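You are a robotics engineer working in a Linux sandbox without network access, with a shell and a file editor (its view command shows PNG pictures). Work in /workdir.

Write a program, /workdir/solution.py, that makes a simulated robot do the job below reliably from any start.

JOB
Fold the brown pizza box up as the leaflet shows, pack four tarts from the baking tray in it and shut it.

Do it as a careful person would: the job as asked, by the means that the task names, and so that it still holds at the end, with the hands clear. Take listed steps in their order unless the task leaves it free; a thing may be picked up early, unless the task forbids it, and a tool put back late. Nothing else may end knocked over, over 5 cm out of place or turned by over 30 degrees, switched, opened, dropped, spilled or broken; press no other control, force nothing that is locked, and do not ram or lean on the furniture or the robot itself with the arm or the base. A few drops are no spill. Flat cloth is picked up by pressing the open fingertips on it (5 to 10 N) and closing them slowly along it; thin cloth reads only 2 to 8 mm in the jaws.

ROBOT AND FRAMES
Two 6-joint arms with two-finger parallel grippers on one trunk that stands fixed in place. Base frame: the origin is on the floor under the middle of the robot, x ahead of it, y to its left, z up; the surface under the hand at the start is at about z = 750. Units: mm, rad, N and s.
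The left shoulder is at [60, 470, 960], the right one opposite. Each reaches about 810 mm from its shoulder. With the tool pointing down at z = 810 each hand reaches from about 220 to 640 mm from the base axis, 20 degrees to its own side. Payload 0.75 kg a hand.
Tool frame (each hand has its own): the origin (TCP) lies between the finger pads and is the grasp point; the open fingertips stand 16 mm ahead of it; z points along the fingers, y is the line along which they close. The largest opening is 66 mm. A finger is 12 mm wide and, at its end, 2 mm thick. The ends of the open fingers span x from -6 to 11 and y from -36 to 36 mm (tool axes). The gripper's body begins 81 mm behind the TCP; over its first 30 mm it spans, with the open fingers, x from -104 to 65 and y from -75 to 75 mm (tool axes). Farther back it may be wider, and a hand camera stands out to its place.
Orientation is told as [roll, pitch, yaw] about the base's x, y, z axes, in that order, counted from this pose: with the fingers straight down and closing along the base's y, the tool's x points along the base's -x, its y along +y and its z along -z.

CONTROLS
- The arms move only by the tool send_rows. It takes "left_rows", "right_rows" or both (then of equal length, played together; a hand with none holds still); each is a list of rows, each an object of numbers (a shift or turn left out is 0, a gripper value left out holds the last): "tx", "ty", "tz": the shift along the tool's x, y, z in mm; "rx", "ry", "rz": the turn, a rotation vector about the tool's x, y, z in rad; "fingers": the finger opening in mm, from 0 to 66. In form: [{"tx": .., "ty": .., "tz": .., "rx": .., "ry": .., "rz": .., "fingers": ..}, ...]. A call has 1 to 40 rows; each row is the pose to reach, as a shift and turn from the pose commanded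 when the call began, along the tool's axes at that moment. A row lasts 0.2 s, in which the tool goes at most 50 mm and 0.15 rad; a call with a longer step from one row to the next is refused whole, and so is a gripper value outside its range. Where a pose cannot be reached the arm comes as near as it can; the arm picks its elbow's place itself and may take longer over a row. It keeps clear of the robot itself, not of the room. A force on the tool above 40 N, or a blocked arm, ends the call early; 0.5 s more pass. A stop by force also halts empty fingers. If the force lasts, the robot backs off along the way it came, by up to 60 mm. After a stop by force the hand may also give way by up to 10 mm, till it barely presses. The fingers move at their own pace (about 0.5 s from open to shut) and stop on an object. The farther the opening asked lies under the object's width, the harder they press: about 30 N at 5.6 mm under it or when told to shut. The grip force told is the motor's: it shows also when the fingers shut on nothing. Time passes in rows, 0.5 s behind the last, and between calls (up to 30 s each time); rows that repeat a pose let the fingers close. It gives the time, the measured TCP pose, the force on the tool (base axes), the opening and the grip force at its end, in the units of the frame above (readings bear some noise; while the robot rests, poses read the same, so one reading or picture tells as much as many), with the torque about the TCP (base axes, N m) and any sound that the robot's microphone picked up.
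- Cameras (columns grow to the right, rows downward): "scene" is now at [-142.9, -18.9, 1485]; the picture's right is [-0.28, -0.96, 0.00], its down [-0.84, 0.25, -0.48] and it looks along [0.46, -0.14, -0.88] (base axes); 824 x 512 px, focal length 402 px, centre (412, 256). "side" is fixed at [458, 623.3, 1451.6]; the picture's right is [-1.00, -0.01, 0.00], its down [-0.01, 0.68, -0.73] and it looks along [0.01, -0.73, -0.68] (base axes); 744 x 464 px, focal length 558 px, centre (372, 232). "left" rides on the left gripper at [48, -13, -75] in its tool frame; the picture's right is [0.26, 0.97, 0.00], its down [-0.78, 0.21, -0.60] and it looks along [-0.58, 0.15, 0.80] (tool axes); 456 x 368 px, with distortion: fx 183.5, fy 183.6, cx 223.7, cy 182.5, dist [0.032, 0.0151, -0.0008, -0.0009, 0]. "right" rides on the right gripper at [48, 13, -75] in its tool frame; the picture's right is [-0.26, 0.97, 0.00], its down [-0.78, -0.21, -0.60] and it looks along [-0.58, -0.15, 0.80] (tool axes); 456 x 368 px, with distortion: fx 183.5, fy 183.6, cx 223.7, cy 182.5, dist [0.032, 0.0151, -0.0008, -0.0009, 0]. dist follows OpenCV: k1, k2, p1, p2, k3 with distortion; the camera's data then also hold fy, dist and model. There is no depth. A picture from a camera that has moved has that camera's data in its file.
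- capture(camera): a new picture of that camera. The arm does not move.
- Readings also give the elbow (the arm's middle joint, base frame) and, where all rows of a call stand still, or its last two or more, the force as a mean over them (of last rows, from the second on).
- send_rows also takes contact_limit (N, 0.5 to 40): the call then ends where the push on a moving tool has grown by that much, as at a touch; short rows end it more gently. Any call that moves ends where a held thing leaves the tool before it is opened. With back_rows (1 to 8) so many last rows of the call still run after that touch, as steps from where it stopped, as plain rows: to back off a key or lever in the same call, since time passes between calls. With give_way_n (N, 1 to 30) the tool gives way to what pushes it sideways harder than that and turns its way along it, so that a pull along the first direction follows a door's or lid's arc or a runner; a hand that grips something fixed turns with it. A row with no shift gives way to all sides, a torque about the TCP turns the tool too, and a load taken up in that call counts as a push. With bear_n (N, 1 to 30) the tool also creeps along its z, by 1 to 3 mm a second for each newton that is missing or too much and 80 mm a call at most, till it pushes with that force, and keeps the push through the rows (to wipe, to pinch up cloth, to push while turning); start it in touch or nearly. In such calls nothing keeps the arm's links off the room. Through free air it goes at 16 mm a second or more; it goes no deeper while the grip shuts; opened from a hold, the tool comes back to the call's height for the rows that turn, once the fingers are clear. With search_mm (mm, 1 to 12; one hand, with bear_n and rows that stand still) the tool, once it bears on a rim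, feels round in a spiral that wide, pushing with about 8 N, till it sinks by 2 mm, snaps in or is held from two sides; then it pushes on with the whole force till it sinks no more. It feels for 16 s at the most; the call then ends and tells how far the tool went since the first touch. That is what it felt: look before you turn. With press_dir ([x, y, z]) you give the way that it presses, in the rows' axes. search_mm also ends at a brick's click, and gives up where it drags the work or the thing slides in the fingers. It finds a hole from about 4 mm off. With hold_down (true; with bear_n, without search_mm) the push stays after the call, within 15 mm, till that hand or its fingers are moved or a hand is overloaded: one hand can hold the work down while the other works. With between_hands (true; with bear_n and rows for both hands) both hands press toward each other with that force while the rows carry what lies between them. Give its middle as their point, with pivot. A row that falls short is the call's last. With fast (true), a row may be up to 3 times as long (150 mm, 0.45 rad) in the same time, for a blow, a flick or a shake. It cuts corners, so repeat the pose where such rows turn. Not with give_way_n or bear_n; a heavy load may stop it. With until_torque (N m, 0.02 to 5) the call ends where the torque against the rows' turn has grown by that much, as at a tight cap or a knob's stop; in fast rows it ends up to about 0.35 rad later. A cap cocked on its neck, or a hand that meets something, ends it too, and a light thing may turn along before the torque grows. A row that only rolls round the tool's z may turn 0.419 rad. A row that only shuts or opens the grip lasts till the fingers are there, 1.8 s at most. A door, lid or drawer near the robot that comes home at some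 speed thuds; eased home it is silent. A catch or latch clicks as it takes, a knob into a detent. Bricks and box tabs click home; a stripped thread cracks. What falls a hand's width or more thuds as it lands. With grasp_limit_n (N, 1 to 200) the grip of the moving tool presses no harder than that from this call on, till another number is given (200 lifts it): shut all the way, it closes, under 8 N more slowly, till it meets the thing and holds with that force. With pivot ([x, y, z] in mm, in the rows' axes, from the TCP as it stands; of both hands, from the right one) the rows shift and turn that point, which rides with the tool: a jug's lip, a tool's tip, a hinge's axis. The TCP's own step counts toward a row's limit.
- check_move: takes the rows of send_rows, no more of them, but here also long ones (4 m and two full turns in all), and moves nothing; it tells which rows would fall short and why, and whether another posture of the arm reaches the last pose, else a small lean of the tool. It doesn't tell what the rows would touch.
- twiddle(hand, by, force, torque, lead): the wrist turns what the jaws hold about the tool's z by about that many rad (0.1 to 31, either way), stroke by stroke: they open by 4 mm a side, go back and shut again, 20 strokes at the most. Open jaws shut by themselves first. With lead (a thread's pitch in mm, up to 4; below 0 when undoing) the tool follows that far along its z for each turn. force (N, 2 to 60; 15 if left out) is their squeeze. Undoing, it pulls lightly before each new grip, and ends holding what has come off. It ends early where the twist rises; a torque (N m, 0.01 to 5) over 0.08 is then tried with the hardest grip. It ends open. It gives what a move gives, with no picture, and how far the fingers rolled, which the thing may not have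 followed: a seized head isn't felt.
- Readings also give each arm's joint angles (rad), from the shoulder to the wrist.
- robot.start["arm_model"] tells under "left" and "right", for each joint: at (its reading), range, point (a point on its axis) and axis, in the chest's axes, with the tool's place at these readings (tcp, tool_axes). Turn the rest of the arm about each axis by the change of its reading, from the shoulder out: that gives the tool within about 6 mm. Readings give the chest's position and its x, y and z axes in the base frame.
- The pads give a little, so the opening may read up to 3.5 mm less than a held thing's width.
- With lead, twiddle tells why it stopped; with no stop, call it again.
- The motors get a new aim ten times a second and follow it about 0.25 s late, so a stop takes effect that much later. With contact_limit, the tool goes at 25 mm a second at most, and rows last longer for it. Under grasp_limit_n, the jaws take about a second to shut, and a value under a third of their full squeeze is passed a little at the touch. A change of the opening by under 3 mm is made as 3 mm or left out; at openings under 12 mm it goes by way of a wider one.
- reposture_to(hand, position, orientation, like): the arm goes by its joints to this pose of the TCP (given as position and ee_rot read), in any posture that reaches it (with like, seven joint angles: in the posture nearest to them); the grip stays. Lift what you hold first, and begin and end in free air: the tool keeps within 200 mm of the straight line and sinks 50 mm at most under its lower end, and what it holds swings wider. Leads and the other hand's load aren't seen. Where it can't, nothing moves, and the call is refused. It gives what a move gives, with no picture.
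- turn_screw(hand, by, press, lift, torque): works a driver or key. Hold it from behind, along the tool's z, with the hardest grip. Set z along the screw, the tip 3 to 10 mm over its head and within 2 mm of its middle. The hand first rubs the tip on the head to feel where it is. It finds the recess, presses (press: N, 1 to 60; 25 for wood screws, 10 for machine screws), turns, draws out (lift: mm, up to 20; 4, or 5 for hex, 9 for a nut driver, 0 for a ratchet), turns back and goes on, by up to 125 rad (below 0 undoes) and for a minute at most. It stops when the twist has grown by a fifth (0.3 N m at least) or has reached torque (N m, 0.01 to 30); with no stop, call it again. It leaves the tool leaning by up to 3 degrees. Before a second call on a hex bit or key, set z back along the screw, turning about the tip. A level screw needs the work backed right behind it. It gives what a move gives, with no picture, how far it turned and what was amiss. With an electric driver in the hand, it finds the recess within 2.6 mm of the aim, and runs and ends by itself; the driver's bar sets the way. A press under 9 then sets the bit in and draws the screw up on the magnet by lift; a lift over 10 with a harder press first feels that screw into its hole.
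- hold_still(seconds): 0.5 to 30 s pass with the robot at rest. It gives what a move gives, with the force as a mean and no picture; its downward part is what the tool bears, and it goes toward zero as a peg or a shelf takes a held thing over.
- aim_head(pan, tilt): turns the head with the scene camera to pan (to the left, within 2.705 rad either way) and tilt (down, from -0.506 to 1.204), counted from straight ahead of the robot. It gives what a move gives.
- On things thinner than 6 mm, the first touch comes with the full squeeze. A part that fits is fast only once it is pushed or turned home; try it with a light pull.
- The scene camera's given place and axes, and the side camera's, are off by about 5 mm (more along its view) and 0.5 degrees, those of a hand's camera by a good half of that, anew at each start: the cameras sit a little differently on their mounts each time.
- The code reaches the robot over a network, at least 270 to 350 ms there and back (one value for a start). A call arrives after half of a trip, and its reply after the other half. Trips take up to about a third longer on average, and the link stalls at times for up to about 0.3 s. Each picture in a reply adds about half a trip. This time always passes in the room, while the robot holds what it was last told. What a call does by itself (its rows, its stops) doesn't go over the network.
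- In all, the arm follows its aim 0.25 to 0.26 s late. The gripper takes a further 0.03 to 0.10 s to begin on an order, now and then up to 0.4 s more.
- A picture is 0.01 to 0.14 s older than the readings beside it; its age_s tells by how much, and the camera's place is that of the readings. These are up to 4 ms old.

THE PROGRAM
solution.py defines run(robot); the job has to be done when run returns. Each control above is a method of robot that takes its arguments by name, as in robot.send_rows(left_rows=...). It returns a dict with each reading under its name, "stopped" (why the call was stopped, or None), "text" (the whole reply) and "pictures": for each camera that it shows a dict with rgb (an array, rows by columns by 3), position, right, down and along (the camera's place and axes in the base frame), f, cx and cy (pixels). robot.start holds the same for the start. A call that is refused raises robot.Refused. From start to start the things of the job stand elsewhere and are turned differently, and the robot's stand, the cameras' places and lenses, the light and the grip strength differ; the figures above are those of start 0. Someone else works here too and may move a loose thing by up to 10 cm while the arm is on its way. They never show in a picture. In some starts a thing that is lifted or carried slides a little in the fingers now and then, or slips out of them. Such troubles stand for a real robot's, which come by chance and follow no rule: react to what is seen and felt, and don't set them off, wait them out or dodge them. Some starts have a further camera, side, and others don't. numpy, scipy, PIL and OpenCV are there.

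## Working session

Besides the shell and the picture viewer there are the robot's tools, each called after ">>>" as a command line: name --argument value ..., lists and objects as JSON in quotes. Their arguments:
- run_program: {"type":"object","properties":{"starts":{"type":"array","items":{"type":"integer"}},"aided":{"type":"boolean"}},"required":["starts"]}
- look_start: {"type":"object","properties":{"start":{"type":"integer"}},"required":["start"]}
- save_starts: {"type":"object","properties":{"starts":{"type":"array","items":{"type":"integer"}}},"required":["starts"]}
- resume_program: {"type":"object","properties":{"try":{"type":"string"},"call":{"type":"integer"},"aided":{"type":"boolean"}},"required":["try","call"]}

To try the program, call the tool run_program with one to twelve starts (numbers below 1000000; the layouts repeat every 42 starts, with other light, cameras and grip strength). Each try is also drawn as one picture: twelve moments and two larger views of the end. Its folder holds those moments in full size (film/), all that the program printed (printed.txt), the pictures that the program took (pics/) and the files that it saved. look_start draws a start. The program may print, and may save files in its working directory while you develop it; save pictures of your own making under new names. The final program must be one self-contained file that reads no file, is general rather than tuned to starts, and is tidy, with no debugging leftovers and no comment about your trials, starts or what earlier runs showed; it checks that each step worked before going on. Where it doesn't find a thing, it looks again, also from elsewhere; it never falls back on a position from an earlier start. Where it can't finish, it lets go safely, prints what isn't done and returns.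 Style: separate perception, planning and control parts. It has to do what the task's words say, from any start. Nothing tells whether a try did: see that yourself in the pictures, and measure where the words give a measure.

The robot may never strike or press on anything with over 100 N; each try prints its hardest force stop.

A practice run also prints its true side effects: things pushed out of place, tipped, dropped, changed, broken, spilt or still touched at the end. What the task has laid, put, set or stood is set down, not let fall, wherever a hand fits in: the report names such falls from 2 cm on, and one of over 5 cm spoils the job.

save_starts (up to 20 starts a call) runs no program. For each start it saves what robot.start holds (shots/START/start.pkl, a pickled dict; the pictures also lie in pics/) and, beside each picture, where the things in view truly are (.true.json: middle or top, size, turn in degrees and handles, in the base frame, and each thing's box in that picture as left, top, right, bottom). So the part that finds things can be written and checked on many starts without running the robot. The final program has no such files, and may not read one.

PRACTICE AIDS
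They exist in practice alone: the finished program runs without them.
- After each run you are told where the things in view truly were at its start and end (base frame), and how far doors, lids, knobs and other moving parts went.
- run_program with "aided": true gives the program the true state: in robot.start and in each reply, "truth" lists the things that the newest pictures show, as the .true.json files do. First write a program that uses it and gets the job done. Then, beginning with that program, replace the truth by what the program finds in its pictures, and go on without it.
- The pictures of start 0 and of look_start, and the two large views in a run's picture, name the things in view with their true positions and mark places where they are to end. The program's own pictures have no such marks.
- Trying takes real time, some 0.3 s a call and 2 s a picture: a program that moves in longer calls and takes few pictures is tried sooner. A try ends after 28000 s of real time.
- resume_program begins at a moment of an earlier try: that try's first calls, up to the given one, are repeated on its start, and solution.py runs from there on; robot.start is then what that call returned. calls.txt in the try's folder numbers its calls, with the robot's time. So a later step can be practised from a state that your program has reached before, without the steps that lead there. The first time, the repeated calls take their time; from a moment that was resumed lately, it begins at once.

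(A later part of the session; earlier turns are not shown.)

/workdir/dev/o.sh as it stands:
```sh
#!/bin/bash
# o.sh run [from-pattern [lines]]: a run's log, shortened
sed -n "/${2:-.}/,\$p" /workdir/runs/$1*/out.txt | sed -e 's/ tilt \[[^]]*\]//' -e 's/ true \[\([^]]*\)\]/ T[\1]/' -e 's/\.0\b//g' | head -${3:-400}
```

```bash
cd /workdir && cat src/e_arm.py
```

```text
# ==========================================================================
# Control: one arm
# ==========================================================================

class Failure(Exception):
    """A step that could not be done."""


class Arm:
    """Moves the fingertips to true poses, with the joints' lag and give allowed for."""
    STIFFNESS = np.array([80.0, 270, 230, 55, 80, 10])
    ROW_SHIFT, ROW_TURN = 42.0, 7.5
    clicked = False

    def __init__(self, robot, name):
        self.robot, self.name, self.reply = robot, name, robot.start
        self.chain = Chain(robot.start['arm_model'][name], np.array(robot.start['chest position']))
        stated = inv(self.read_pose()) @ View(robot.start['pictures'][name]).frame
        self.stated_mount = stated
        self.calibration = Calibration(self.chain, stated)
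        self.way = np.zeros(6)
        self.aim = self.joints()
        self.trim = np.zeros(6)
        self.sent, self.in_step, self.other = None, False, None

    def reading(self, key):
        return self.reply[f'{self.name}_{key}']

    def read_pose(self):
        rotation = Rotation.from_euler('xyz', self.reading('ee_rot')).as_matrix()
        return pose(rotation @ DOWN[:3, :3], self.reading('position'))

    def joints(self):
        return self.chain.solve(self.read_pose(), np.array(self.reading('joint angles'))[Chain.USED])[0]

    def tip(self, joints=None):
        return self.calibration.tool(self.joints() if joints is None else joints) @ TIP

    def picture(self):
        view = View(self.robot.capture(camera=self.name)['pictures'][self.name])
        if self.calibration.mount is self.stated_mount and self.reading('width') > OPEN - 1:
            mount = find_mount(view, self.stated_mount)
            self.calibration.mount = self.stated_mount if mount is None else mount
        view.mask_fingers(self.calibration.mount, self.reading('width'))
        return view

    def solve(self, tip, near):
        return self.calibration.joints(tip @ inv(TIP), near)

    def posture(self, tip):
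        """The elbow-up joints for a tip frame, with the wrist's roll nearest to its middle; None if out of reach."""
        away = tip[:2, 3] - self.chain.shoulder[:2]
        bearing = math.atan2(away[1], away[0])
        roll = (bearing - math.radians(heading(tip @ DOWN)) + math.pi) % (2 * math.pi) - math.pi
        side = np.sign(self.chain.axes[0, 2])
        joints, miss = self.solve(tip, np.array([side * bearing, 0.5, 1.5, 0, 1.2, side * roll]))
        low, high = self.chain.limits.T
        return joints if miss < 0.5 and joints[2] > 0.4 and (joints > low + 0.05).all() and (
            joints < high - 0.05).all() else None

    def room(self, tips):
        """The least distance, in rad, from a joint's end or from the straight wrist along these tip frames."""
        joints, least = self.posture(tips[0]), np.inf
        if joints is None:
            return -np.inf
        for tip in tips:
            joints, miss = self.solve(tip, joints)
            low, high = self.chain.limits.T
            least = min(least, *(joints - low), *(high - joints), joints[2] - 0.3, joints[4] - 0.15, 1 - miss)
        return least

    def lag(self, joints, give):
        """How far the command must lead the joints for their weight and for their friction, which grows with the load."""
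        tool = self.chain.frame(joints)
        lever = np.linalg.norm((tool[:3, 3] - 150 * tool[:3, 2] - self.chain.shoulder)[:2])
        sag = np.array([0, 0.041 * lever, 5.5, 0.5, 1, 0])
        friction = np.array([3, 3.5, 2.5, 4.5, 4, 5]) + np.array([0, 0.48, 0.5, 0, 0, 0]) * np.abs(sag - 1000 * give)
        return (self.way * friction - sag) / 1000

    def tip_jacobian(self, joints, lever=0.0):
        tool, jacobian = self.chain.forward(joints)
        return jacobian[:3] + np.cross(jacobian[3:].T, tool[:3, :3] @ (TIP[:3, 3] + (0, lever, 0))).T

    def give(self, joints, force, lever=0.0):
        """How far the joints give when the fingertips push with this force."""
        return self.tip_jacobian(joints, lever).T @ force / 1000 / self.STIFFNESS

    def command(self, joints, step):
        """The pose to send so that the joints come to these angles and the tips press as asked."""
        self.way = np.clip(self.way + (joints - self.aim) / 0.002, -1, 1)
        self.aim = joints
        give = self.give(joints, step.push, step.lever)
        return self.chain.frame(joints + self.trim + self.lag(joints, give) + give)

    def settle(self):
        """In free air, gives the arm an absolute command, from which rows can be counted."""
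        self.command_absolutely(self.command(self.joints(), Step(None)))

    def command_absolutely(self, target):
        angles = Rotation.from_matrix((target @ DOWN)[:3, :3]).as_euler('xyz')
        self.reply = self.robot.reposture_to(hand=self.name, position=target[:3, 3].tolist(),
                                             orientation=angles.tolist())
        self.sent, self.in_step = target, True

    def true_up(self):
        """In free air, adds to the next commands what the joints fell short by."""
        short = np.clip(self.aim - self.joints(), -0.015, 0.015)
        self.way = np.clip(self.way + short / 0.002 * (self.way * short > 0), -1, 1)
        self.trim = self.trim + short

    def hold_to(self, step, slack=2.0):
        """Repeats a step, each time with what the joints fell short by, till the tips are there; False if never."""
        for _ in range(4):
            if np.linalg.norm((self.tip() - step.tip)[:3, 3]) < slack:
                return True
            self.true_up()
            self.follow([step] * 2)
        return False

    def correct_push(self, force, slack):
        """In contact, adds to the next commands what the push lacks of this force; False if that is within slack."""
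        lacking = force + np.array(self.reading('force'))
        if np.linalg.norm(lacking) < slack:
            return False
        self.trim = self.trim + self.give(self.aim, 0.8 * lacking)
        return True

    def load(self):
        """The upward force on the fingertips, and where it acts along the tool's y."""
        axes, force = self.tip()[:3, :3], np.array(self.reading('force'))
        torque = np.array(self.reading('ft_torque')) * 1000 - np.cross(axes @ TIP[:3, 3], force)
        return force[2], -torque @ axes[:, 0] / max(force[2], 3)

    def follow(self, steps, **options):
        """Runs the steps; where the grip merely lost what it pinched, it goes on with the rest."""
        rows = []
        for step in steps:
            joints, miss = self.solve(step.tip, self.aim)
            if miss > 2:
                raise Failure(f'a pose is out of the {self.name} arm\'s reach')
            target = self.command(joints, step)
            rows += [(target, step.fingers)]
        while rows:
            rows = self.send(rows, options)

    def send(self, rows, options):
        """Sends the first rows in one call and returns those that are still to do."""
        spread, last = [], self.sent
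        for target, fingers in rows:
            change = untwist(inv(last) @ target)
            count = math.ceil(max(np.linalg.norm(change[:3]) / 48, np.linalg.norm(change[3:]) / 8.4, 1e-6))
            spread += [(blend(last, target, (i + 1) / count), fingers) for i in range(count)]
            last = target
        now = spread[:40]
        message = []
        for target, fingers in now:
            change = untwist(inv(self.sent) @ target)
            row = dict(zip(('tx', 'ty', 'tz', 'rx', 'ry', 'rz'), [*change[:3], *np.radians(change[3:])]))
            message.append({**row, **({} if fingers is None else {'fingers': fingers})})
        message = [{key: float(value) for key, value in row.items()} for row in message]
        if 'bear_n' in options:
            way = unit(self.tip_jacobian(self.aim) @ self.give(self.aim, downward(1.0)))
            options = {**options, 'press_dir': (way @ self.sent[:3, :3]).tolist(), 'bear_n': -options['bear_n'] * way[2]}
            self.in_step = False
        self.reply = self.robot.send_rows(**{self.name + '_rows': message}, **options)
        self.clicked = self.clicked or 'click' in self.reply['text']
        reason = self.reply['stopped'] or ('out of reach' in self.reply['text'] and 'short of its goal')
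        if not reason:
            self.sent = now[-1][0]
            return spread[40:]
        print('   STOP', reason[:90], self.reading('force'))
        self.sent, self.in_step = self.read_pose(), False
        if self.other.in_step:
            self.other.command_absolutely(self.other.sent)
        if 'left the tool' not in reason:
            self.aim = self.joints()
            raise Failure(f'the {self.name} arm was {reason}')
        done = int(reason.split('row')[1].split()[0])
        if 'bear_n' not in options:
            self.command_absolutely(now[done - 1][0])
            print('   resync', self.reply['stopped'], self.reading('force'), np.round((self.read_pose() - self.sent)[:3, 3], 1))
        return spread[min(done, len(spread) - 1):]

    def route(self, tip, fingers=None):
        """Steps along the straight line to a tip frame, turning the way that the wrist allows."""
        goal = self.posture(tip)
        if goal is None:
            raise Failure(f'a pose is out of the {self.name} arm\'s reach')
        begin, start = self.aim, self.tip(self.aim)
        turns = [self.tip(begin + share * (goal - begin)) for share in np.linspace(0, 1, 9)]
        angle = sum(np.linalg.norm(untwist(inv(a) @ b)[3:]) for a, b in zip(turns, turns[1:]))
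        count = math.ceil(max(np.linalg.norm(tip[:3, 3] - start[:3, 3]) / self.ROW_SHIFT, angle / self.ROW_TURN, 1))
        steps = []
        for share in np.arange(1, count + 1) / count:
            frame = self.tip(begin + share * (goal - begin))
            frame[:3, 3] = start[:3, 3] + share * (tip[:3, 3] - start[:3, 3])
            steps.append(Step(frame, fingers))
        return steps + steps[-1:]

    def travel(self, tip, fingers=None):
        self.trim = np.zeros(6)
        if self.sent is None or not self.in_step:
            self.settle()
        self.follow(self.route(tip, fingers))

    def grip(self, widths, **options):
        rows = [(self.sent, width) for width in widths]
        while rows:
            rows = self.send(rows, options)

    def wait(self, seconds):
        self.reply = self.robot.hold_still(seconds=seconds)
```

```bash
cd /workdir && cat src/f_job.py
```

```text
# ==========================================================================
# Control: the job
# ==========================================================================

BEAR, NIP = 16.0, 13.0


class Job:
    HOVER = 70.0

    def __init__(self, robot):
        self.robot = robot
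        self.right, self.left = Arm(robot, 'right'), Arm(robot, 'left')
        self.right.other, self.left.other = self.left, self.right
        self.box = None
        self.shape = Shape()

    @property
    def folds(self):
        return self.shape.folds

    # ---- keeping track of the box ----

    def find_box(self):
        view = View(self.robot.start['pictures']['scene'])
        self.box, score = search_box(view, view.frame, shift(420, -240, TABLE), self.folds, 200, 49)
        if score < 0.45:
            raise Failure('the box was not found')

    def match(self, arm, view, box, guesses, spread, spread_turn):
        """The best fit of the box to a hand's picture, starting from this frame; None if it is poor."""
        calibration = arm.calibration
        if spread:
            calibration.expect_box(box, spread, spread_turn)
        seen_at, doubt = calibration.predict(arm.joints())
        fits = [fit_box(view, seen_at, inv(calibration.mount), doubt, self.shape.guessing(guess))
                for guess in guesses]
        fit = max(filter(None, fits), key=lambda f: (f.matched - 4 * f.missed) / (f.matched + f.missed + 20), default=None)
        return fit if fit and fit.matched >= max(25, 1.3 * fit.missed) else None

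    def look(self, guesses=({},), spread=8.0, spread_turn=3.0, arm=None):
        """Measures the box from where the hand is, trying each guess of the changed folds."""
        arm = arm or self.right
        for attempt in range(2):
            view = arm.picture()
            camera = arm.calibration.tool(arm.joints()) @ arm.calibration.mount
            fit = self.match(arm, view, self.box, guesses, spread, spread_turn)
            if fit is None:
                found, _ = search_box(view, camera, self.level_box(), {**self.folds, **guesses[-1]}, 126, 35)
                fit = self.match(arm, view, found, guesses, 10, 4)
            if fit:
                break
            if attempt:
                raise Failure('the box is not where it was expected')
            arm.travel(self.level_box() @ shift(z=50) @ OVERVIEW, OPEN)
        arm.calibration.update(arm.joints(), fit)
        self.box = arm.calibration.tool(arm.joints()) @ arm.calibration.mount @ fit.seen_at
        self.shape = fit.shape
        return fit

    def level_box(self):
        return shift(*self.box[:3, 3]) @ turn(z=heading(self.box))

    def hover(self, place, guesses=({},), **spreads):
        """Goes to a tip frame given in the box frame and looks, again if the box has moved."""
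        for _ in range(3):
            self.right.travel(self.box @ place, OPEN)
            fit = self.look(guesses, **spreads)
            guesses, spreads = ({},), {}
            off = untwist(inv(self.box @ place) @ self.right.tip())
            if np.linalg.norm(off[:3]) < 40 and np.linalg.norm(off[3:]) < 12:
                break
        return fit

    def overview(self, guesses=({},), place=OVERVIEW):
        self.hover(place, guesses, spread=15, spread_turn=5)

    def survey(self):
        """Views of the blank at rest from several sides, which calibrate the arm."""
        views = [shift(0, -130, 140) @ turn(z=90), shift(-130, -150, 110) @ turn(x=30),
                 shift(-30, -40, 140) @ turn(z=-70) @ turn(x=30), shift(-70, -60, 90) @ turn(z=90) @ turn(x=35)]
        spread = 20
        for place in views:
            if self.right.posture(self.box @ place @ DOWN) is not None:
                self.right.travel(self.box @ place @ DOWN, OPEN)
                self.look(spread=spread)
                spread = 0

    # ---- moving the box ----

    def drag(self, way):
        """Slides the flat blank with both fingertips pressed on its floor."""
        grip = shift(-30, -20, CARD) @ turn(z=90) @ DOWN
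        self.hover(shift(z=self.HOVER) @ grip)
        start = self.level_box()
        steps = [Step(start @ shift(z=rise) @ grip) for rise in (40, 15, 5)]
        count = int(np.linalg.norm(way) / 12) + 1
        for share in [0, 0] + list(np.arange(1, count + 1) / count) + [1, 1]:
            steps.append(Step(shift(*way * share) @ start @ grip, OPEN, downward(9)))
        steps += [Step(shift(*way, rise) @ start @ grip) for rise in (5, 30, 70, 110, 110)]
        self.right.follow(steps)
        self.box = shift(*way * 0.85) @ start
        self.overview()

    def carry(self, goal):
        """Slides and turns the box by its raised near side."""
        self.hover(shift(z=self.HOVER) @ face_grip('near side', 85))
        start = self.level_box()
        grip = face_grip('near side', 85)
        self.right.follow([Step(start @ shift(z=rise) @ grip, OPEN) for rise in (40, 15, 0, 0)] +
                          [Step(start @ grip, 0.0)], grasp_limit_n=200)
        if not 0.0 < self.right.reading('width') < 8:
            print('   grip?', self.right.reading('width'))
        angle = heading(inv(start) @ goal)
        count = int(max(np.linalg.norm((goal - start)[:2, 3]) / 15, abs(angle) / 4)) + 1
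        for share in np.arange(1, count + 1) / count:
            self.box = shift(*(goal - start)[:2, 3] * share) @ start @ turn(z=angle * share)
            steps = [] if share * count < 1.5 else steps
            steps.append(Step(self.box @ grip))
        steps += [Step(self.box @ grip), Step(self.box @ grip, 30.0)]
        self.right.follow(steps + [Step(self.box @ shift(z=rise) @ grip, OPEN) for rise in (5, 30, 70, 70)])
        self.overview([{'near side': self.folds['near side']}])

    # ---- folding ----

    def bear(self, plan, roll):
        """Settles the press straight down and, on a flat flap, rolls till both fingertips bear; returns the roll."""
        arm, rising, level = self.right, False, plan.angle >= 10
        push = (self.box @ plan.crease)[:3, :3] @ (0, -1.5, -BEAR)
        for _ in range(12):
            force, lever = arm.load()
            inward = -plan.sign * lever / (OPEN / 2)
            if force > 6 and not level:
                level = inward > -0.3 and (rising or inward < 0.6)
                rising = inward <= -0.3
                roll += 0 if level else 0.6 if rising else -1.2
            if not arm.correct_push(push, 3.5) and level:
                break
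            arm.follow(placed(self.box, [plan.step(roll, OPEN)]))
        return roll

    def pinch(self, plan, goal):
        """One stroke that folds a flap farther."""
        arm, roll = self.right, -3.0 if plan.angle < 10 else -0.5
        arm.follow(placed(self.box, plan.near(roll)))
        arm.true_up()
        arm.follow(placed(self.box, plan.land(roll)), grasp_limit_n=NIP)
        roll = self.bear(plan, roll); self.tips(plan, 'bear %.1f' % roll)
        if plan.angle < 40:
            arm.grip([OPEN - 4, plan.nip()])
            self.tips(plan, 'nip %.1f' % roll)
            plan.anchor(inv(self.box) @ arm.tip(), arm.reading('width'))
        arm.follow(placed(self.box, plan.fold(roll, goal)), bear_n=BEAR)
        self.tips(plan, 'swept %.0f' % plan.reached); self.peek()
        if plan.reached >= goal:
            arm.wait(6)
        arm.follow(placed(self.box, plan.release()))

    def angle(self, flap):
        return max(sum(self.folds.get(name, 0.0) for name in flap.hinges), 0.0)

    def plan_pinch(self, flap, angle):
        plans = [Pinch(flap.crease, flap.length, flipped, angle) for flipped in (False, True)]
        return max(plans, key=lambda plan: min(self.right.room([self.box @ tip for tip in plan.rolls()]), 0.2))

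    def crease(self, name):
        """Folds a flap that lies on the table till it rests at its least angle or more."""
        flap, guesses = FLAPS[name], ({},)
        count, corner = len(flap.hinges), 6.0 * (name == 'front wall')

        def plan():
            return self.plan_pinch(flap, self.angle(flap) + corner)

        for _ in range(6):
            if self.angle(flap) >= flap.least:
                return
            self.hover(plan().above(self.HOVER + 3 * corner), guesses)
            stroke, before = plan(), self.angle(flap) / count
            self.pinch(stroke, flap.goal)
            guesses = [dict.fromkeys(flap.hinges, rest)
                       for rest in np.linspace(before, rest_after(stroke.reached / count) + 4, 4)]
            if corner:
                guesses = [{**guess, 'top': self.folds['top'] - 4, 'inner': self.folds['inner'] - 4} for guess in guesses]
            if stroke.angle > 4:
                self.overview(guesses, LID_VIEW if PANELS[flap.hinges[0]].parent == 'lid' else OVERVIEW)
                guesses = ({},)
        raise Failure(f'the {name} does not stay up')

    def twist_ear(self, name, goal):
        """Takes an ear by its faces, twists it past its place, and lets go where it comes to rest."""
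        def grip(angle, rise=0.0):
            return shift(z=rise) @ self.box @ ear_grip(name, {**self.folds, name: angle})

        arm, start, rest = self.right, self.folds.get(name, 0.0), rest_after(goal)
        arm.travel(grip(start, 45), 44.0)
        arm.follow([Step(grip(start, rise)) for rise in (20, 5, 0, 0)] + [Step(grip(start), 0.0)], grasp_limit_n=20)
        self.tell('gripped'); self.peek()
        arm.follow([Step(grip(angle)) for angle in np.linspace(start, goal, 20)[1:]])
        self.tell('twisted'); self.peek()
        arm.wait(4)
        arm.follow([Step(grip(angle)) for angle in np.linspace(goal, rest, 8)[1:]] + [Step(grip(rest), 24.0)] * 2
                   + [Step(grip(rest, rise), OPEN if rise > 20 else None) for rise in (10, 30, 55)])
        self.peek()
        self.overview([{name: angle} for angle in np.linspace(start, rest + 5, 4)])

    def hold_down(self):
        """Pins the box's floor to the table with the right hand's shut fingertips."""
        def spot(rise):
            return self.box @ shift(0, -45, CARD + rise) @ turn(x=15) @ turn(z=90) @ DOWN

        arm = self.right
        arm.travel(spot(80), 0.0)
        arm.follow([Step(spot(rise)) for rise in (40, 18, 9, 7)])
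        arm.true_up()
        arm.follow([Step(spot(rise)) for rise in (4, 1)] + [Step(spot(0), None, downward(press)) for press in (5, 10, PRESS)])
        for _ in range(4):
            if not arm.correct_push(downward(BEAR), 4):
                break
            arm.follow([Step(spot(0), None, downward(PRESS))])
        return [Step(spot(rise)) for rise in (2, 10, 40, 80)]

    def roll_over(self):
        arm, names = self.left, 'front top inner ffe nfe ns fs'
        spread = 15
        for place in (shift(0, 150, 140) @ turn(x=-20) @ turn(z=-90), shift(-70, 90, 130) @ turn(x=-25),
                      shift(-30, 110, 110) @ turn(x=-35) @ turn(z=-50)):
            arm.travel(self.box @ place @ DOWN, OPEN)
            self.look(spread=spread, arm=arm)
            spread = 0
        plan = RollOver(self.folds)
        arm.travel(self.box @ plan.approach()[0].tip, OPEN)
        self.look(spread=0, arm=arm)
        self.hover(shift(0, -45, 100) @ turn(z=90) @ DOWN)
        right_box = self.box
        let_go = self.hold_down()
        self.tell('held'); self.save('held')
        self.turn_over()
        self.right.follow(let_go)
        self.peek(names); self.save('hooked')
        self.box = right_box
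        self.take_over()

    def turn_over(self):
        arm, names = self.left, 'front top inner ffe nfe ns fs'
        self.look(arm=arm)
        plan = RollOver(self.folds)
        arm.follow(placed(self.box, plan.approach()))
        arm.true_up()
        steps = placed(self.box, plan.raise_wall())
        arm.follow(steps)
        self.tell('raised', arm=arm); self.peek(names)
        arm.hold_to(steps[-1])
        self.tell('raised', arm=arm); self.peek(names)
        self.save('upright')
        arm.follow(placed(self.box, plan.turn_over()))
        self.tell('turn', arm=arm); self.peek(names)
        self.save('turned')
        arm.follow(plan.hook(arm.tip()))
        self.tell('hook', arm=arm); self.peek(names)

    def take_over(self):
        arm, names = self.right, 'front top inner ffe nfe ns fs'
        arm.travel(self.box @ wall_grip(54, 95, 7), 54.0)
        self.tell('above'); self.peek(names); self.peek(names, 'scene')
        print(self.robot.check_move(right_rows=[{'tz': 25.0}, {'tz': 45.0}, {'tz': 67.0}, {'tz': 75.0, 'ty': 15.0}])['text'])
        arm.follow([Step(self.box @ wall_grip(54, height, 7)) for height in (70, 50, 35, 28, 28)])
        arm.true_up()
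        self.tell('astride'); self.peek(names); self.peek(names, 'scene'); self.save('astride')
        arm.follow([Step(self.box @ wall_grip(width, 28, gap), width) for width, gap in ((54, 7), (46, 4), (38, 2), (30, 1), (22, 0), (16, 0))]
                   + [Step(self.box @ wall_grip(10, 28), 0.0)] * 2, grasp_limit_n=12)
        self.tell('pinched'); self.peek(names)
        self.left.follow(RollOver(self.folds).release(self.left.tip(self.left.aim)))
        self.tell('alone'); self.peek(names); self.save('pinched')
        for height, force in ((28, 10), (26, 16), (23, 22), (20, 25)):
            arm.follow([Step(self.box @ wall_grip(10, height), None, downward(force))] * 3)
            self.tell('press'); self.peek(names)
        self.save('pressed')
        arm.follow([Step(self.box @ wall_grip(10, 20))] * 2 + [Step(self.box @ wall_grip(10, 20), 30.0)] * 2)
        self.tell('open'); self.peek(names)
```

>>> resume_program --try "038_start0" --call 414 --aided true

```text
start 0: the program ran to its end; ended at 872 s after 19 calls; force stops 0; side effects: tart box lid is still touched; picture: runs/039_start0/film.png
truly, at the start (base frame, mm): brown pizza box middle [438.0, -149.0, 751.0], turned 156.0 degrees; tart middle [501.0, 224.0, 764.0], turned 87.0 degrees; brown pizza box inside top [438.0, -150.0, 753.0], turned 156.0 degrees; tart middle [564.0, 124.0, 764.0], turned 37.0 degrees; tart middle [583.0, 206.0, 764.0], turned 137.0 degrees; tart middle [482.0, 143.0, 764.0], turned -13.0 degrees; baking tray middle [532.0, 174.0, 754.0], turned -13.0 degrees; brown pizza box right front ear middle [385.0, 3.0, 751.0], turned to -0.0 degrees (shut 90.0, open 0.0); brown pizza box right side middle [337.0, -104.0, 751.0], turned to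 0.0 degrees (shut 90.0, open 0.0); red towel middle [416.0, 440.0, 771.0], its own corners [[446.0, 491.0, 751.0], [460.0, 377.0, 751.0], [414.0, 402.0, 787.0], [389.0, 546.0, 751.0]], 27% lying open; brown pizza box right back ear middle [291.0, -209.0, 751.0], turned to 0.0 degrees (shut 90.0, open 0.0); brown pizza box inner wall middle [508.0, 7.0, 751.0], turned to 0.0 degrees (shut 90.0, open 0.0); brown pizza box wall top middle [497.0, -18.0, 751.0], turned to -0.0 degrees (shut 90.0, open 0.0); brown pizza box front wall middle [486.0, -43.0, 751.0], turned to -0.0 degrees (shut 90.0, open 0.0); brown pizza box back wall middle [391.0, -255.0, 751.0], turned to -0.0 degrees (shut 90.0, open 0.0); brown pizza box right lid wing middle [253.0, -317.0, 751.0], turned to 0.0 degrees (shut 90.0, open 0.0)
truly, at the end (base frame, mm): brown pizza box middle [530.0, -682.0, 993.0], turned 13.0 degrees; tart middle [501.0, 224.0, 764.0], turned 87.0 degrees; brown pizza box inside top [528.0, -681.0, 994.0], turned 13.0 degrees; tart middle [564.0, 124.0, 764.0], turned 37.0 degrees; tart middle [583.0, 206.0, 764.0], turned 137.0 degrees; tart middle [482.0, 143.0, 764.0], turned -13.0 degrees; brown pizza box left lid wing middle [430.0, -470.0, 905.0], turned to 0.2 degrees (shut 90.0, open 0.0); brown pizza box lid middle [472.0, -464.0, 997.0], turned to -3.5 degrees (shut 90.0, open 0.0); brown pizza box lid flap middle [450.0, -360.0, 996.0], turned to 0.1 degrees (shut 90.0, open 0.0); brown pizza box back wall middle [496.0, -571.0, 997.0], turned to -2.6 degrees (shut 90.0, open 0.0); brown pizza box left back ear middle [457.0, -608.0, 952.0], turned to 83.9 degrees (shut 90.0, open 0.0); brown pizza box right lid wing middle [513.0, -451.0, 1088.0],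 turned to 0.4 degrees (shut 90.0, open 0.0); brown pizza box right back ear middle [506.0, -596.0, 1062.0], turned to 82.3 degrees (shut 90.0, open 0.0); brown pizza box left side middle [474.0, -697.0, 925.0], turned to 88.8 degrees (shut 90.0, open 0.0); brown pizza box right side middle [545.0, -681.0, 1082.0], turned to 88.8 degrees (shut 90.0, open 0.0); baking tray middle [532.0, 174.0, 754.0], turned -13.0 degrees
truly, parts that move: brown pizza box right front ear turns from 90 (shut) to 0 (open) degrees: -0 at the start, -0 to 89.6 on the way, 89.6 at the end; brown pizza box right side turns from 90 (shut) to 0 (open) degrees: 0 at the start, 0 to 88.9 on the way, 88.8 at the end; brown pizza box right back ear turns from 90 (shut) to 0 (open) degrees: 0 at the start, 0 to 82.3 on the way, 82.3 at the end; brown pizza box inner wall turns from 90 (shut) to 0 (open) degrees: 0 at the start, 0 to 97.1 on the way, 97.1 at the end; brown pizza box wall top turns from 90 (shut) to 0 (open) degrees: -0 at the start, -0 to 82 on the way, 82 at the end; brown pizza box front wall turns from 90 (shut) to 0 (open) degrees: -0 at the start, -0 to 89.5 on the way, 89.5 at the end; brown pizza box back wall turns from 90 (shut) to 0 (open) degrees: -0 at the start, -2.6 to 0.8 on the way, -2.6 at the end; brown pizza box right lid wing turns from 90 (shut) to 0 (open) degrees: 0 at the start, 0 to 0.4 on the way, 0.4 at the end
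FAILURE the box is not where it was expected
```

```bash
cd /workdir && cat dev/harness.py dev/build.py dev/dry.py
```

```text
import pickle, base64, time, builtins, traceback
_out = open('out.txt', 'w') if not globals().get('DRY') else None
def print(*a):
    builtins.print(*a, file=_out, flush=True)
NAMES = {'right side': 'near side', 'left side': 'far side', 'right front ear': 'near front ear', 'left front ear': 'far front ear',
         'right back ear': 'near back ear', 'left back ear': 'far back ear', 'front wall': 'front', 'wall top': 'top', 'inner wall': 'inner',
         'back wall': 'back', 'lid': 'lid', 'lid flap': 'flap', 'right lid wing': 'near wing', 'left lid wing': 'far wing'}
def f1(v): return '[' + ' '.join('%.1f' % x for x in np.ravel(v)) + ']'
def short(n): return ''.join(w[0] for w in n.split()) if ' ' in n else n
class Spy:
    def __init__(s, robot, n):
        s.robot, s.n, s.start, s.truth, s.log, s.Refused = robot, n, robot.start, robot.start.get('truth', []), [], robot.Refused
    def __getattr__(s, name):
        f = getattr(s.robot, name)
        def call(**k):
            r = f(**k); s.n += 1
            if r.get('truth') and r.get('pictures'): s.truth = r['truth']
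            s.last = r
            for line in r['text'].split('\n'):
                if line.strip() and not line.startswith(('time', 'left_', 'right_', 'chest', 'head', 'stopped in', 'left joints', 'right joints', 'stops so far')) and name not in ('capture', 'check_move') and line[:25] not in SEEN:
                    print('   TEXT', s.n, line[:230])
                    if not any(w in line for w in ('heard', 'short')): SEEN.add(line[:25])
            return r
        return call
    def true_folds(s):
        return {NAMES.get(t['name'][16:], t['name']): t['now'] for t in s.truth if 'now' in t}
    def true_box(s):
        b = [t for t in s.truth if t['name'] == 'brown pizza box']
        return shift(b[0]['centre'][0], b[0]['centre'][1], 750) @ turn(z=b[0]['yaw'] - 180) if b else None
LOOKS, MOVES, SEEN = [], [], set()
class Dev(Job):
    def look(s, *a, **k):
        arm = k.get('arm') or s.right
        before = dict(box=s.box, folds=dict(s.folds), shape=dict(s.shape.__dict__), cal=pickle.dumps(arm.calibration.__dict__ | {'chain': None}), a=a, k={x: y for x, y in k.items() if x != 'arm'}, joints=arm.joints(), arm=arm.name)
        t = time.time()
        try:
            fit = Job.look(s, *a, **k)
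        finally:
            LOOKS.append(dict(before, n=s.robot.n, pic=s.robot.last['pictures'].get(arm.name), truth=s.robot.true_folds(), tbox=s.robot.true_box(), after=(s.box, dict(s.folds))))
        tf = s.robot.true_folds(); tb = s.robot.true_box()
        names = [n for n in PANELS if abs(s.folds.get(n, 0) - tf.get(n, s.folds.get(n, 0))) > 4.5 or abs(s.folds.get(n, 0) - before['folds'].get(n, 0)) > 2.5]
        print(s.robot.n, 'look %d/%d' % (fit.matched, fit.missed), 'box', f1([*s.box[:3, 3], heading(s.box)]), 'T' + f1([*tb[:2, 3], heading(tb)]) if tb is not None else '',
              ' '.join('%s=%.0f(%s)' % (short(n), s.folds.get(n, 0), '%.0f' % tf[n] if n in tf else '?') for n in names))
        if CHEAT:
            for n in tf:
                if abs(tf[n] - s.folds.get(n, 0)) > 6: s.shape = s.shape.guessing({n: tf[n]}, 3.0)
        return fit
    def peek(s, tag='', cam='right'):
        s.robot.capture(camera=cam); tb = s.robot.true_box()
        print(s.robot.n, 'peek', tag, f1([*tb[:2, 3], heading(tb)]) if tb is not None else '', ' '.join('%s=%.0f' % (short(n), v) for n, v in sorted(s.robot.true_folds().items()) if abs(v - s.folds.get(n, 0)) > 3.5 or short(n) in tag.split()))
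    def tell(s, tag, frame=None, arm=None):
        arm = arm or s.right; frame = s.box if frame is None else frame
        T = inv(frame) @ arm.tip(); A = inv(frame) @ arm.tip(arm.aim)
        print(s.robot.n, tag, 't%.0f' % arm.reply['time'], 'tip', f1(T[:3, 3]), 'err', f1((T - A)[:3, 3]), 'rot', f1(untwist(T @ inv(A))[3:]), 'F', f1(frame[:3, :3].T @ arm.reading('force')), 'w', arm.reading('width'), 'g', arm.reading('grasp_force'))
    def tips(s, p, tag):
        R = s.right; C = s.box @ p.crease; T = inv(C) @ R.tip(); w = R.reading('width')
        a, b = apply(T, [(0, -p.sign * w / 2, 0), (0, p.sign * w / 2, 0)])
        print(s.robot.n, tag, 'inner', f1(a[1:]), '/%.0f' % p.inset, 'outer', f1(b[1:]), 'w', w, 'g', R.reading('grasp_force'), 'F', f1(C[:3, :3].T @ R.reading('force')))
    def save(s, name):
        arms = {a.name: {k: v for k, v in a.__dict__.items() if k not in ('robot', 'chain', 'calibration', 'reply', 'other')} | {'reply': {k: v for k, v in a.reply.items() if k not in ('pictures', 'truth', 'arm_model', 'text')}, 'chain': a.chain.__dict__,
                'calibration': {k: v for k, v in a.calibration.__dict__.items() if k != 'chain'}} for a in (s.right, s.left)}
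        pickle.dump(dict(n=s.robot.n, arms=arms, job={k: v for k, v in s.__dict__.items() if k not in ('robot', 'right', 'left', 'shape')}, shape=s.shape.__dict__), open(f'state_{name}.pkl', 'wb'))
        print('saved', name, s.robot.n)
CHEAT = True
_send = Arm.send
def send(s, rows, options):
    out = _send(s, rows, options)
    MOVES.append(dict(n=s.robot.n, arm=s.name, sent=s.sent, joints=s.joints(), aim=s.aim, way=s.way, ok=s.in_step, left=len(out), force=s.reading('force'), torque=s.reading('ft_torque')))
    return out
Arm.send = send
def run(robot):
    if STATE:
        st = pickle.loads(base64.b64decode(STATE)); spy = Spy(robot, st['n'])
        job = Dev.__new__(Dev); job.__dict__.update(st['job']); job.robot = spy
        job.shape = Shape(**st['shape']) if 'shape' in st else Shape().guessing(job.__dict__.pop('folds'), 3.0)
        for name, d in st['arms'].items():
            a = Arm.__new__(Arm); a.__dict__.update(d); a.robot = spy
            a.chain = Chain.__new__(Chain); a.chain.__dict__.update(d['chain'])
            a.calibration = Calibration.__new__(Calibration); a.calibration.__dict__.update(d['calibration'], chain=a.chain)
            setattr(job, name, a); a.__dict__.setdefault('in_step', False)
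        job.right.other, job.left.other = job.left, job.right
    else:
        job = Dev(Spy(robot, 0))
    t = time.time()
    try:
        exp(job)
    except Failure as e:
        print('FAILURE', e); builtins.print('FAILURE', e)
    except Exception as e:
        print(traceback.format_exc()); builtins.print('CRASH', e)
    finally:
        job.save('end'); pickle.dump(dict(looks=LOOKS, moves=MOVES), open('log.pkl', 'wb')); print('real %.0f s' % (time.time() - t))
"""build.py [exp.py [run checkpoint]]: joins src into solution.py, with an experiment and a saved state if given."""
import sys, glob, base64, pickle, py_compile, time
parts = sorted(glob.glob('/workdir/src/*.py'))
text = ''.join(open(p).read() for p in parts)
if len(sys.argv) > 1:
    state = 'None'
    if len(sys.argv) > 2:
        d = glob.glob(f'/workdir/runs/{sys.argv[2]}*')[0]
        blob = open(f'{d}/state_{sys.argv[3]}.pkl', 'rb').read()
        state = repr(base64.b64encode(blob)); print('resume', d.split('/')[-1], 'call', pickle.loads(blob)['n'])
    text += f'\nSTATE = {state}\n' + open('/workdir/dev/harness.py').read() + open(sys.argv[1]).read()
open('/workdir/solution.py', 'w').write(text)
py_compile.compile('/workdir/solution.py', doraise=True); print(time.strftime('%H:%M'))
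"""Dry run of solution.py against a kinematic stand-in (no pictures) to catch slips of the pen."""
import pickle, sys, numpy as np
g = {'DRY': 1}; exec(open('/workdir/solution.py').read(), g); G = type('G', (), g)
st = pickle.load(open('/workdir/shots/%s/start.pkl' % (sys.argv[1] if len(sys.argv) > 1 else 0), 'rb'))
import json, glob
truth = [t for f in glob.glob('/workdir/shots/%s/pics/*.true.json' % (sys.argv[1] if len(sys.argv) > 1 else 0)) for t in json.load(open(f))['things']]
class Fake:
    class Refused(Exception): pass
    def __init__(s):
        s.start = dict(st, truth=truth); s.t = 0; s.r = dict(s.start)
        s.K = {h: g['Chain'](st['arm_model'][h], np.array(st['chest position'])) for h in ('left', 'right')}
        s.q = {h: s.K[h].zero.copy() for h in s.K}; s.cmd = {h: s.K[h].tool for h in s.K}; s.w = {h: 66. for h in s.K}
        if g.get('STATE'):
            for h, d in pickle.loads(g['base64'].b64decode(g['STATE']))['arms'].items():
                s.K[h].__dict__.update(d['chain']); s.q[h] = d['aim']; s.cmd[h] = d['sent'] if d['sent'] is not None else s.K[h].tool
    def reply(s):
        r = dict(s.r, stopped=None, text='', time=s.t)
        for h in s.K:
            T = s.cmd[h]; r[h + '_position'] = T[:3, 3]; r[h + '_ee_rot'] = g['Rotation'].from_matrix((T @ g['DOWN'])[:3, :3]).as_euler('xyz')
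            r[h + '_joint angles'] = np.insert(s.q[h], 2, 0); r[h + '_width'] = s.w[h]
        return r
    def go(s, h, T):
        s.cmd[h] = T; s.q[h], miss = s.K[h].solve(T, s.q[h]); lo, hi = s.K[h].limits.T
        if miss > 1 or (s.q[h] < lo).any() or (s.q[h] > hi).any(): print('   !! out of reach', h, np.round(s.q[h], 2), miss)
    def reposture_to(s, hand, position, orientation):
        s.go(hand, g['pose'](g['Rotation'].from_euler('xyz', orientation).as_matrix() @ g['DOWN'][:3, :3], position)); s.t += 1.5; return s.reply()
    def send_rows(s, **k):
        for h in s.K:
            rows = k.get(h + '_rows'); A = s.cmd[h]; L = A
            for row in rows or []:
                T = A @ g['twist']([row['tx'], row['ty'], row['tz'], *np.degrees([row['rx'], row['ry'], row['rz']])])
                d = g['untwist'](g['inv'](L) @ T); assert np.linalg.norm(d[:3]) <= 50 and np.linalg.norm(d[3:]) <= 8.59, d
                assert 0 <= row.get('fingers', 0) <= 66, row
                s.go(h, T); L = T; s.w[h] = row.get('fingers', s.w[h]); s.t += .2
        s.t += .9; return s.reply()
    def capture(s, camera): s.t += .4; return s.reply()
    def hold_still(s, seconds): s.t += seconds; return s.reply()
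    def check_move(s, **k): return s.reply()
    def aim_head(s, **k): return s.reply()
def look(s, guesses=({},), *a, **k):
    s.robot.capture(camera='right'); s.shape = s.shape.guessing(list(guesses)[-1]); return g['Fit'](0, 0, 0, 99, 0)
g['Job'].look = look; g['CHEAT'] = False
_p = g['print']
g['print'] = lambda *a: _p(*a) if len(sys.argv) > 2 or any(k in str(a[0]) for k in ('Traceback', 'FAIL')) else None
g['Arm'].correct_push = lambda *a: False
g['Arm'].load = lambda s: (15.0, 0.0)
import os; os.chdir('/tmp'); f = Fake(); g['run'](f); print('sim time', f.t)
```

```bash
cd /workdir && cat src/c_see.py
```

```text
# ==========================================================================
# Perception
# ==========================================================================

class View:
    """One picture with its camera."""

    def __init__(self, picture):
        self.frame = pose(square_up([picture[k] for k in ('right', 'down', 'along')]), picture['position'])
        self.focal = np.array([picture['f'], picture.get('fy', picture['f'])])
        self.centre = np.array([picture['cx'], picture['cy']]) - 0.5
        self.distortion = np.array(picture.get('dist', np.zeros(5)), float)
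        self.image = cv2.GaussianBlur(np.asarray(picture['rgb'], np.float32), (0, 0), 0.6)
        self.size = np.array(self.image.shape[1::-1])
        self.blinds = []

    def project(self, points):
        depth = np.maximum(points[..., 2], 1e-3)
        x, y = points[..., 0] / depth, points[..., 1] / depth
        k1, k2, p1, p2, k3 = self.distortion
        r2 = np.minimum(x * x + y * y, 9)
        k = 1 + r2 * (k1 + r2 * (k2 + r2 * k3))
        bent = [x * k + 2 * p1 * x * y + p2 * (r2 + 2 * x * x), y * k + p1 * (r2 + 2 * y * y) + 2 * p2 * x * y]
        return np.clip(np.stack(bent, -1) * self.focal + self.centre, -9999, 9999)

    def mask_fingers(self, mount, width):
        """Notes, for each finger, the planes through the camera that bound what it hides."""
        back = inv(mount)
        self.blinds = []
        for sign in (1, -1):
            within = apply(back, (2, sign * (width / 2 + 5), 0))
            planes = [np.cross(apply(back, start), back[:3, :3] @ way)
                      for start, way, _, _ in finger_lines(sign, width)]
            self.blinds.append(unit(np.array([plane * np.sign(plane @ within) for plane in planes])))

    def shows(self, points, margin=3):
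        pixels = self.project(points)
        shown = (points[..., 2] > 20) & ((pixels > margin) & (pixels < self.size - 1 - margin)).all(-1)
        for planes in self.blinds:
            shown &= (unit(points) @ planes.T).min(-1) < -margin / self.focal[0]
        return shown

    def sample(self, pixels, image=None):
        pixels = pixels.astype(np.float32)
        return cv2.remap(self.image if image is None else image, pixels[..., 0], pixels[..., 1], cv2.INTER_LINEAR)

    def normals(self, points, along, outward):
        """Pixels of edge points, the edges' outward normals there, and their pixels per mm."""
        pixels = self.project(points)
        run = self.project(points + along) - pixels
        normal = unit(run[:, ::-1] * (1, -1))
        normal *= np.sign(np.sum(normal * (self.project(points + outward) - pixels), 1))[:, None]
        return pixels, normal, np.linalg.norm(run, axis=1)


def warmth(colour):
    return (colour[..., 0] - colour[..., 2]) / (colour[..., 0] + colour[..., 2] + 30)


def brightness(colour):
    return colour.sum(-1)


def card_to_ground(inner, outer):
    """How clearly brown card gives way to a paler, colder ground."""
    likely = ((brightness(outer) > 0.62 * brightness(inner)) & (brightness(inner) > 40)
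              & (inner[..., 2] > 0.3 * inner[..., 0]))
    return likely * (warmth(inner) - warmth(outer)) / 0.07


def dark_to_light(inner, outer):
    return (brightness(outer) - brightness(inner)) / (brightness(outer) + brightness(inner) + 30) / 0.25


def find_edges(view, pixels, normals, reach, contrast):
    """Offsets along the normals of the clearest steps in colour, and whether each is clear enough."""
    steps = np.arange(-reach - 3, reach + 3.01, 0.5)
    profile = view.sample(pixels[:, None] + normals[:, None] * steps[None, :, None])
    smooth = cv2.blur(profile, (3, 1))
    inner, outer, steps = smooth[:, 1:-11], smooth[:, 11:-1], steps[6:-6]
    score = contrast(inner, outer) * (1 - 0.4 * (steps / reach) ** 2)
    rows, best = np.arange(len(pixels)), score.argmax(1)
    inner, outer = inner[rows, best], outer[rows, best]
    window = profile[rows[:, None], best[:, None] + np.arange(1, 12)]
    mix = np.einsum('nkc,nc->nk', window - outer[:, None], inner - outer)
    mix /= np.sum((inner - outer) ** 2, 1)[:, None] + 1e-6
    return steps[best] - 2.75 + 0.5 * np.clip(mix, 0, 1).sum(1), score[rows, best] > 1


def robust_step(jacobian, offsets, found, scale, prior, at):
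    """A step that moves edges onto their offsets, the pictures' information, and what is left over."""
    step = np.zeros(len(at))
    for _ in range(6):
        weights = found / (1 + ((offsets - jacobian @ step) / scale) ** 2) ** 2 / (3 * scale ** 2)
        information = jacobian.T @ (jacobian * weights[:, None])
        step = np.linalg.solve(information + prior, jacobian.T @ (weights * offsets) - prior @ at)
    return step, information, offsets - jacobian @ step


def finger_lines(sign, width):
    """The outline of a fingertip in the tool frame: each line's start, way, outward side and clear stretch."""
    return (((8.8, sign * (width / 2 + 1), 16), (0.163, sign * 0.567, -1), (1, 0, 0), range(2, 23, 2)),
            ((-1.3, sign * width / 2, 16), (1, 0, 0), (0, -sign, 0), range(2, 9)),
            ((-1.3, sign * width / 2, 16), (-0.35, sign * 0.095, -1), (-1, 0, 0), range(2, 23, 2)))


def find_mount(view, stated):
    """Where a hand camera sits on its tool, from the open fingertips in its picture; None if unclear."""
    rows = [(np.add(start, np.multiply(way, s)), way, outward)
            for sign in (1, -1) for start, way, outward, stretch in finger_lines(sign, OPEN) for s in stretch]
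    points, along, outward = np.array(rows, float).transpose(1, 0, 2)
    back, offset = inv(stated), np.zeros(3)
    for reach in (14, 8, 4, 3):
        pixels, normals, _ = view.normals(apply(back, points - offset), along @ stated[:3, :3],
                                          outward @ stated[:3, :3])
        offsets, found = find_edges(view, pixels, normals, reach, dark_to_light)
        jacobian = slopes(lambda x: np.sum(view.project(apply(back, points - x)) * normals, 1), offset)
        step, _, left = robust_step(jacobian, offsets, found, max(0.6, reach / 3), np.eye(3) / 25, offset)
        offset += step
    good = (found & (np.abs(left) < 0.8)).reshape(2, -1).mean(1)
    return shift(*offset) @ stated if good.min() > 0.7 else None


def tint(view):
    """Each pixel's warmth over that of the white table, and its brightness as a share of the table's."""
    blue = view.image[..., 2]
    table = np.median(view.image[blue >= np.percentile(blue, 88)], axis=0)
    return warmth(view.image) - warmth(table), brightness(view.image) / brightness(table)


def card_map(view):
    """1 where the picture shows card, -1 where it shows the table, 0 where it shows something else."""
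    warm, light = tint(view)
    card = np.clip((warm - 0.1) / 0.04, -1, 1)
    return (card * np.where(card > 0, (warm < 0.33) & (light > 0.15), light > 0.5)).astype(np.float32)


def box_probes(eye, folds):
    """Points on the card (sign 1) and on the table round it (sign -1), as seen from an eye in the box frame."""
    frames = panel_frames(folds)
    grid = np.mgrid[-170:171:17, -385:230:17].reshape(2, -1).T.astype(float)
    ring = np.array([(cos(a), sin(a), 0) for a in range(0, 360, 45)])
    on_card = np.vstack([apply(frames[name], np.insert(grid[inside(panel.outline, grid)], 2, CARD, 1))
                         for name, panel in PANELS.items()])
    ground = np.insert(grid, 2, 0, 1)

    def covered(points, radius):
        return np.array([np.isfinite(ray_hits(frames, eye, points + radius * r).min(0)) for r in ring])

    on_card = on_card[covered(on_card, 4).all(0) & ~covered(on_card, 40).all(0)]
    ground = ground[~covered(ground, 4).any(0) & covered(ground, 32).any(0)]
    return np.vstack([on_card, ground]), np.r_[np.ones(len(on_card)), -np.ones(len(ground))]


def search_box(view, camera, guess, folds, reach, reach_turn):
    """The box's frame on the table that best explains where the picture shows card, and how well (up to 1)."""
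    card, back = card_map(view), inv(camera)
    best = None
    for gap, gap_turn in ((14, 7), (4, 2)):
        points, signs = box_probes(apply(inv(guess), camera[:3, 3]), folds)
        line = np.arange(-(reach // gap), reach // gap + 1) * gap
        moves = np.array([(x, y, 0) for x in line for y in line], float)
        best = (-np.inf,)
        for angle in np.arange(-(reach_turn // gap_turn), reach_turn // gap_turn + 1) * gap_turn:
            turned = guess @ turn(z=angle)
            seen = apply(back @ turned, points) + (moves @ back[:3, :3].T)[:, None]
            shown = view.shows(seen)
            votes = (view.sample(view.project(seen), card) * shown) @ signs
            scores = votes / (shown.sum(1) + 40) - np.linalg.norm(moves, axis=1) * 2e-4 - abs(angle) * 4e-4
            if scores.max() > best[0]:
                best = scores.max(), shift(*moves[scores.argmax()]) @ turned
        guess, reach, reach_turn = best[1], 16, 8
    return guess, best[0]


Outline = namedtuple('Outline', 'panels points pixels normals')


def box_outline(view, seen_at, folds):
    """The card's edges that should stand out against the table; seen_at is the box in the camera's frame."""
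    frames = panel_frames(folds)
    panels = EDGES[:, 0].astype(int)
    maps = np.array(list(frames.values()))[panels]
    flat = np.c_[EDGES[:, 1:3], np.full(len(panels), CARD / 2)]
    points = np.einsum('nij,nj->ni', maps[:, :3, :3], flat) + maps[:, :3, 3]
    along, face = np.einsum('nij,nj->ni', maps[:, :3, :2], EDGES[:, 3:5]), maps[:, :3, 2]
    eye = inv(seen_at)[:3, 3]
    distance = np.linalg.norm(points - eye, axis=1)
    outward = unit(np.cross(along, points - eye))
    outward *= np.sign(np.sum(outward * np.cross(along, face), 1))[:, None]
    hits = ray_hits(frames, eye, points)
    hits[panels, np.arange(len(panels))] = np.inf
    good = hits.min(0) > 1 - 2.5 / distance
    skin = np.sign(np.sum(outward * face, 1)) * CARD / 2
    flat[:, 2] += skin
    points += face * skin[:, None]
    pixel = distance / view.focal[0]
    for gap in (1.5, 3.5):
        good &= np.isinf(ray_hits(frames, eye, points + outward * (gap * pixel)[:, None]).min(0))
    points = apply(seen_at, points)
    pixels, normals, scale = view.normals(points, along @ seen_at[:3, :3].T, outward @ seen_at[:3, :3].T)
    good &= view.shows(points, 4) & (scale * pixel > 0.25)
    return Outline(panels[good], flat[good], pixels[good], normals[good])


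Fit = namedtuple('Fit', 'seen_at shape information matched missed')


class Shape:
    """The angles of the creases that have been bent, and their covariance."""

    def __init__(self, folds=(), doubt=np.zeros((0, 0))):
        self.folds, self.doubt = dict(folds), doubt

    def guessing(self, guess, spread=10.0):
        folds = {**self.folds, **guess}
        doubt = np.pad(self.doubt, (0, len(folds) - len(self.folds))) + 0.5 * np.eye(len(folds))
        for number, name in enumerate(folds):
            if name in guess:
                doubt[number] = doubt[:, number] = 0
                doubt[number, number] = spread ** 2
        return Shape(folds, doubt)


def fit_box(view, seen_at, pivot, doubt, shape, reaches=(22, 14, 9, 5, 3, 3)):
    """Adjusts the box's place in the camera's frame (as a twist about the pivot, with covariance
    doubt) and its shape, till the outline lies on the picture's edges."""
    prior = np.linalg.inv(block_diag(doubt, shape.doubt))
    change = np.zeros(len(prior))

    def state(x):
        bent = {name: angle + by for (name, angle), by in zip(shape.folds.items(), x[6:])}
        return pivot @ twist(x) @ inv(pivot) @ seen_at, bent

    def across(x):
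        place, bent = state(x)
        maps = (place @ np.array(list(panel_frames(bent).values())))[outline.panels]
        points = np.einsum('nij,nj->ni', maps[:, :3, :3], outline.points) + maps[:, :3, 3]
        return np.sum(view.project(points) * outline.normals, 1)

    for reach in reaches:
        outline = box_outline(view, *state(change))
        if len(outline.panels) < 12:
            return None
        offsets, found = find_edges(view, outline.pixels, outline.normals, reach, card_to_ground)
        step, information, left = robust_step(slopes(across, change), offsets, found,
                                              max(0.8, reach / 4), prior, change)
        change = change + step
    matched = found & (np.abs(left) < 1.5)
    lit = brightness(view.sample(outline.pixels[:, None] + outline.normals[:, None] * [[[-3], [3]]]))
    hidden = lit[:, 1] < 0.65 * np.median(lit[:, 0])
    total = np.linalg.inv(information + prior)
    place, bent = state(change)
    return Fit(place, Shape(bent, total[6:, 6:]), np.linalg.inv(total[:6, :6]) - prior[:6, :6],
               int(matched.sum()), int((~matched & ~hidden).sum()))


class Calibration:
    """A Kalman filter over an arm's joint offsets (6), its tool offset (6) and the box's place (x, y, z, yaw)."""
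    STRAY = np.diag(np.square([0.8, 0.8, 0.8, 0.25, 0.25, 0.25]))

    def __init__(self, chain, mount):
        self.chain, self.mount = chain, mount
        self.state = np.r_[np.zeros(14), TABLE, 0]
        self.doubt = np.diag(np.square([0.5, 1, 1.5, 2.5, 2.5, 3, 10, 10, 6, 2, 2, 2, 0, 0, 1.5, 0]))
        home = chain.frame(chain.zero)
        self.correct(lambda x: (self.tool(chain.zero, x) - home)[:3, 3], np.eye(3) * 5.0 ** 2)

    def tool(self, joints, state=None):
        state = self.state if state is None else state
        return self.chain.frame(joints + np.radians(state[:6])) @ twist(state[6:12])

    def joints(self, tool, near):
        """The joint readings at which the tool truly is at this frame, and what they miss it by."""
        offsets = np.radians(self.state[:6])
        joints, miss = self.chain.solve(tool @ inv(twist(self.state[6:12])), near + offsets)
        return joints - offsets, miss

    def box(self, state=None):
        state = self.state if state is None else state
        return shift(*state[12:15]) @ turn(z=state[15])

    def expect_box(self, frame, spread, spread_turn):
        loose = [12, 13, 15]
        self.state[loose] = frame[0, 3], frame[1, 3], heading(frame)
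        self.doubt[loose] = self.doubt[:, loose] = 0
        self.doubt[loose, loose] = np.square([spread, spread, spread_turn])

    def box_from_tool(self, joints, state=None):
        return inv(self.tool(joints, state)) @ self.box(state)

    def predict(self, joints):
        """The box in the camera's frame, and the covariance of that as a twist about the tool."""
        now = self.box_from_tool(joints)
        jacobian = slopes(lambda x: untwist(self.box_from_tool(joints, x) @ inv(now)), self.state)
        return inv(self.mount) @ now, jacobian @ self.doubt @ jacobian.T + self.STRAY

    def update(self, joints, fit):
        seen = self.mount @ fit.seen_at
        noise = np.linalg.inv(fit.information + 1e-5 * np.eye(6)) + self.STRAY
        self.correct(lambda x: untwist(self.box_from_tool(joints, x) @ inv(seen)), noise)

    def correct(self, error, noise):
        state = self.state
        for _ in range(3):
            jacobian = slopes(error, state)
            gain = self.doubt @ jacobian.T @ np.linalg.inv(jacobian @ self.doubt @ jacobian.T + noise)
            state = self.state - gain @ (error(state) + jacobian @ (self.state - state))
        self.state = state
        self.doubt = self.doubt - gain @ jacobian @ self.doubt
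        self.doubt = (self.doubt + self.doubt.T) / 2
```

```bash
cd /workdir && dev/o.sh 039
```

```text
416 look 66/2 box [412.3 -348.3 749.9 11.5] T[403 -343 12] 
419 bear -2.4 inner [-20.2 0.5] /21 outer [45.4 -2] w 65.7 g 0.1 F [0.4 2.5 12.9]
load [12.9 -43.3]
420 nip inner [-18 0.8] /21 outer [40.4 -1.5] w 58.5 g 10.8 F [0.1 2 11.9]
421 roll 2/58 inner [-19.3 0.5] /20 outer [38.9 2.8] w 58.2 g 6.1 F [0.2 2.6 14.8]
422 peek fw [404 -343 12] fw=7
423 roll 8/58 inner [-18.2 0.7] /20 outer [31.8 7.4] w 50.4 g 0.6 F [-1.5 -0.8 14.5]
424 peek fw [405 -343 12] fw=0
425 roll 20/57 inner [-17.6 1.5] /20 outer [26.3 16.9] w 46.5 g 0.1 F [0.7 3.4 11.6]
426 peek fw [405 -343 12] fw=0
427 roll 46/50 inner [-20.6 2.5] /20 outer [6.3 28.7] w 37.5 g 0.1 F [-1.6 1 21.8]
428 peek fw [403 -343 12] fw=0
FAILURE the box is not where it was expected
saved end 433
real 40 s
```

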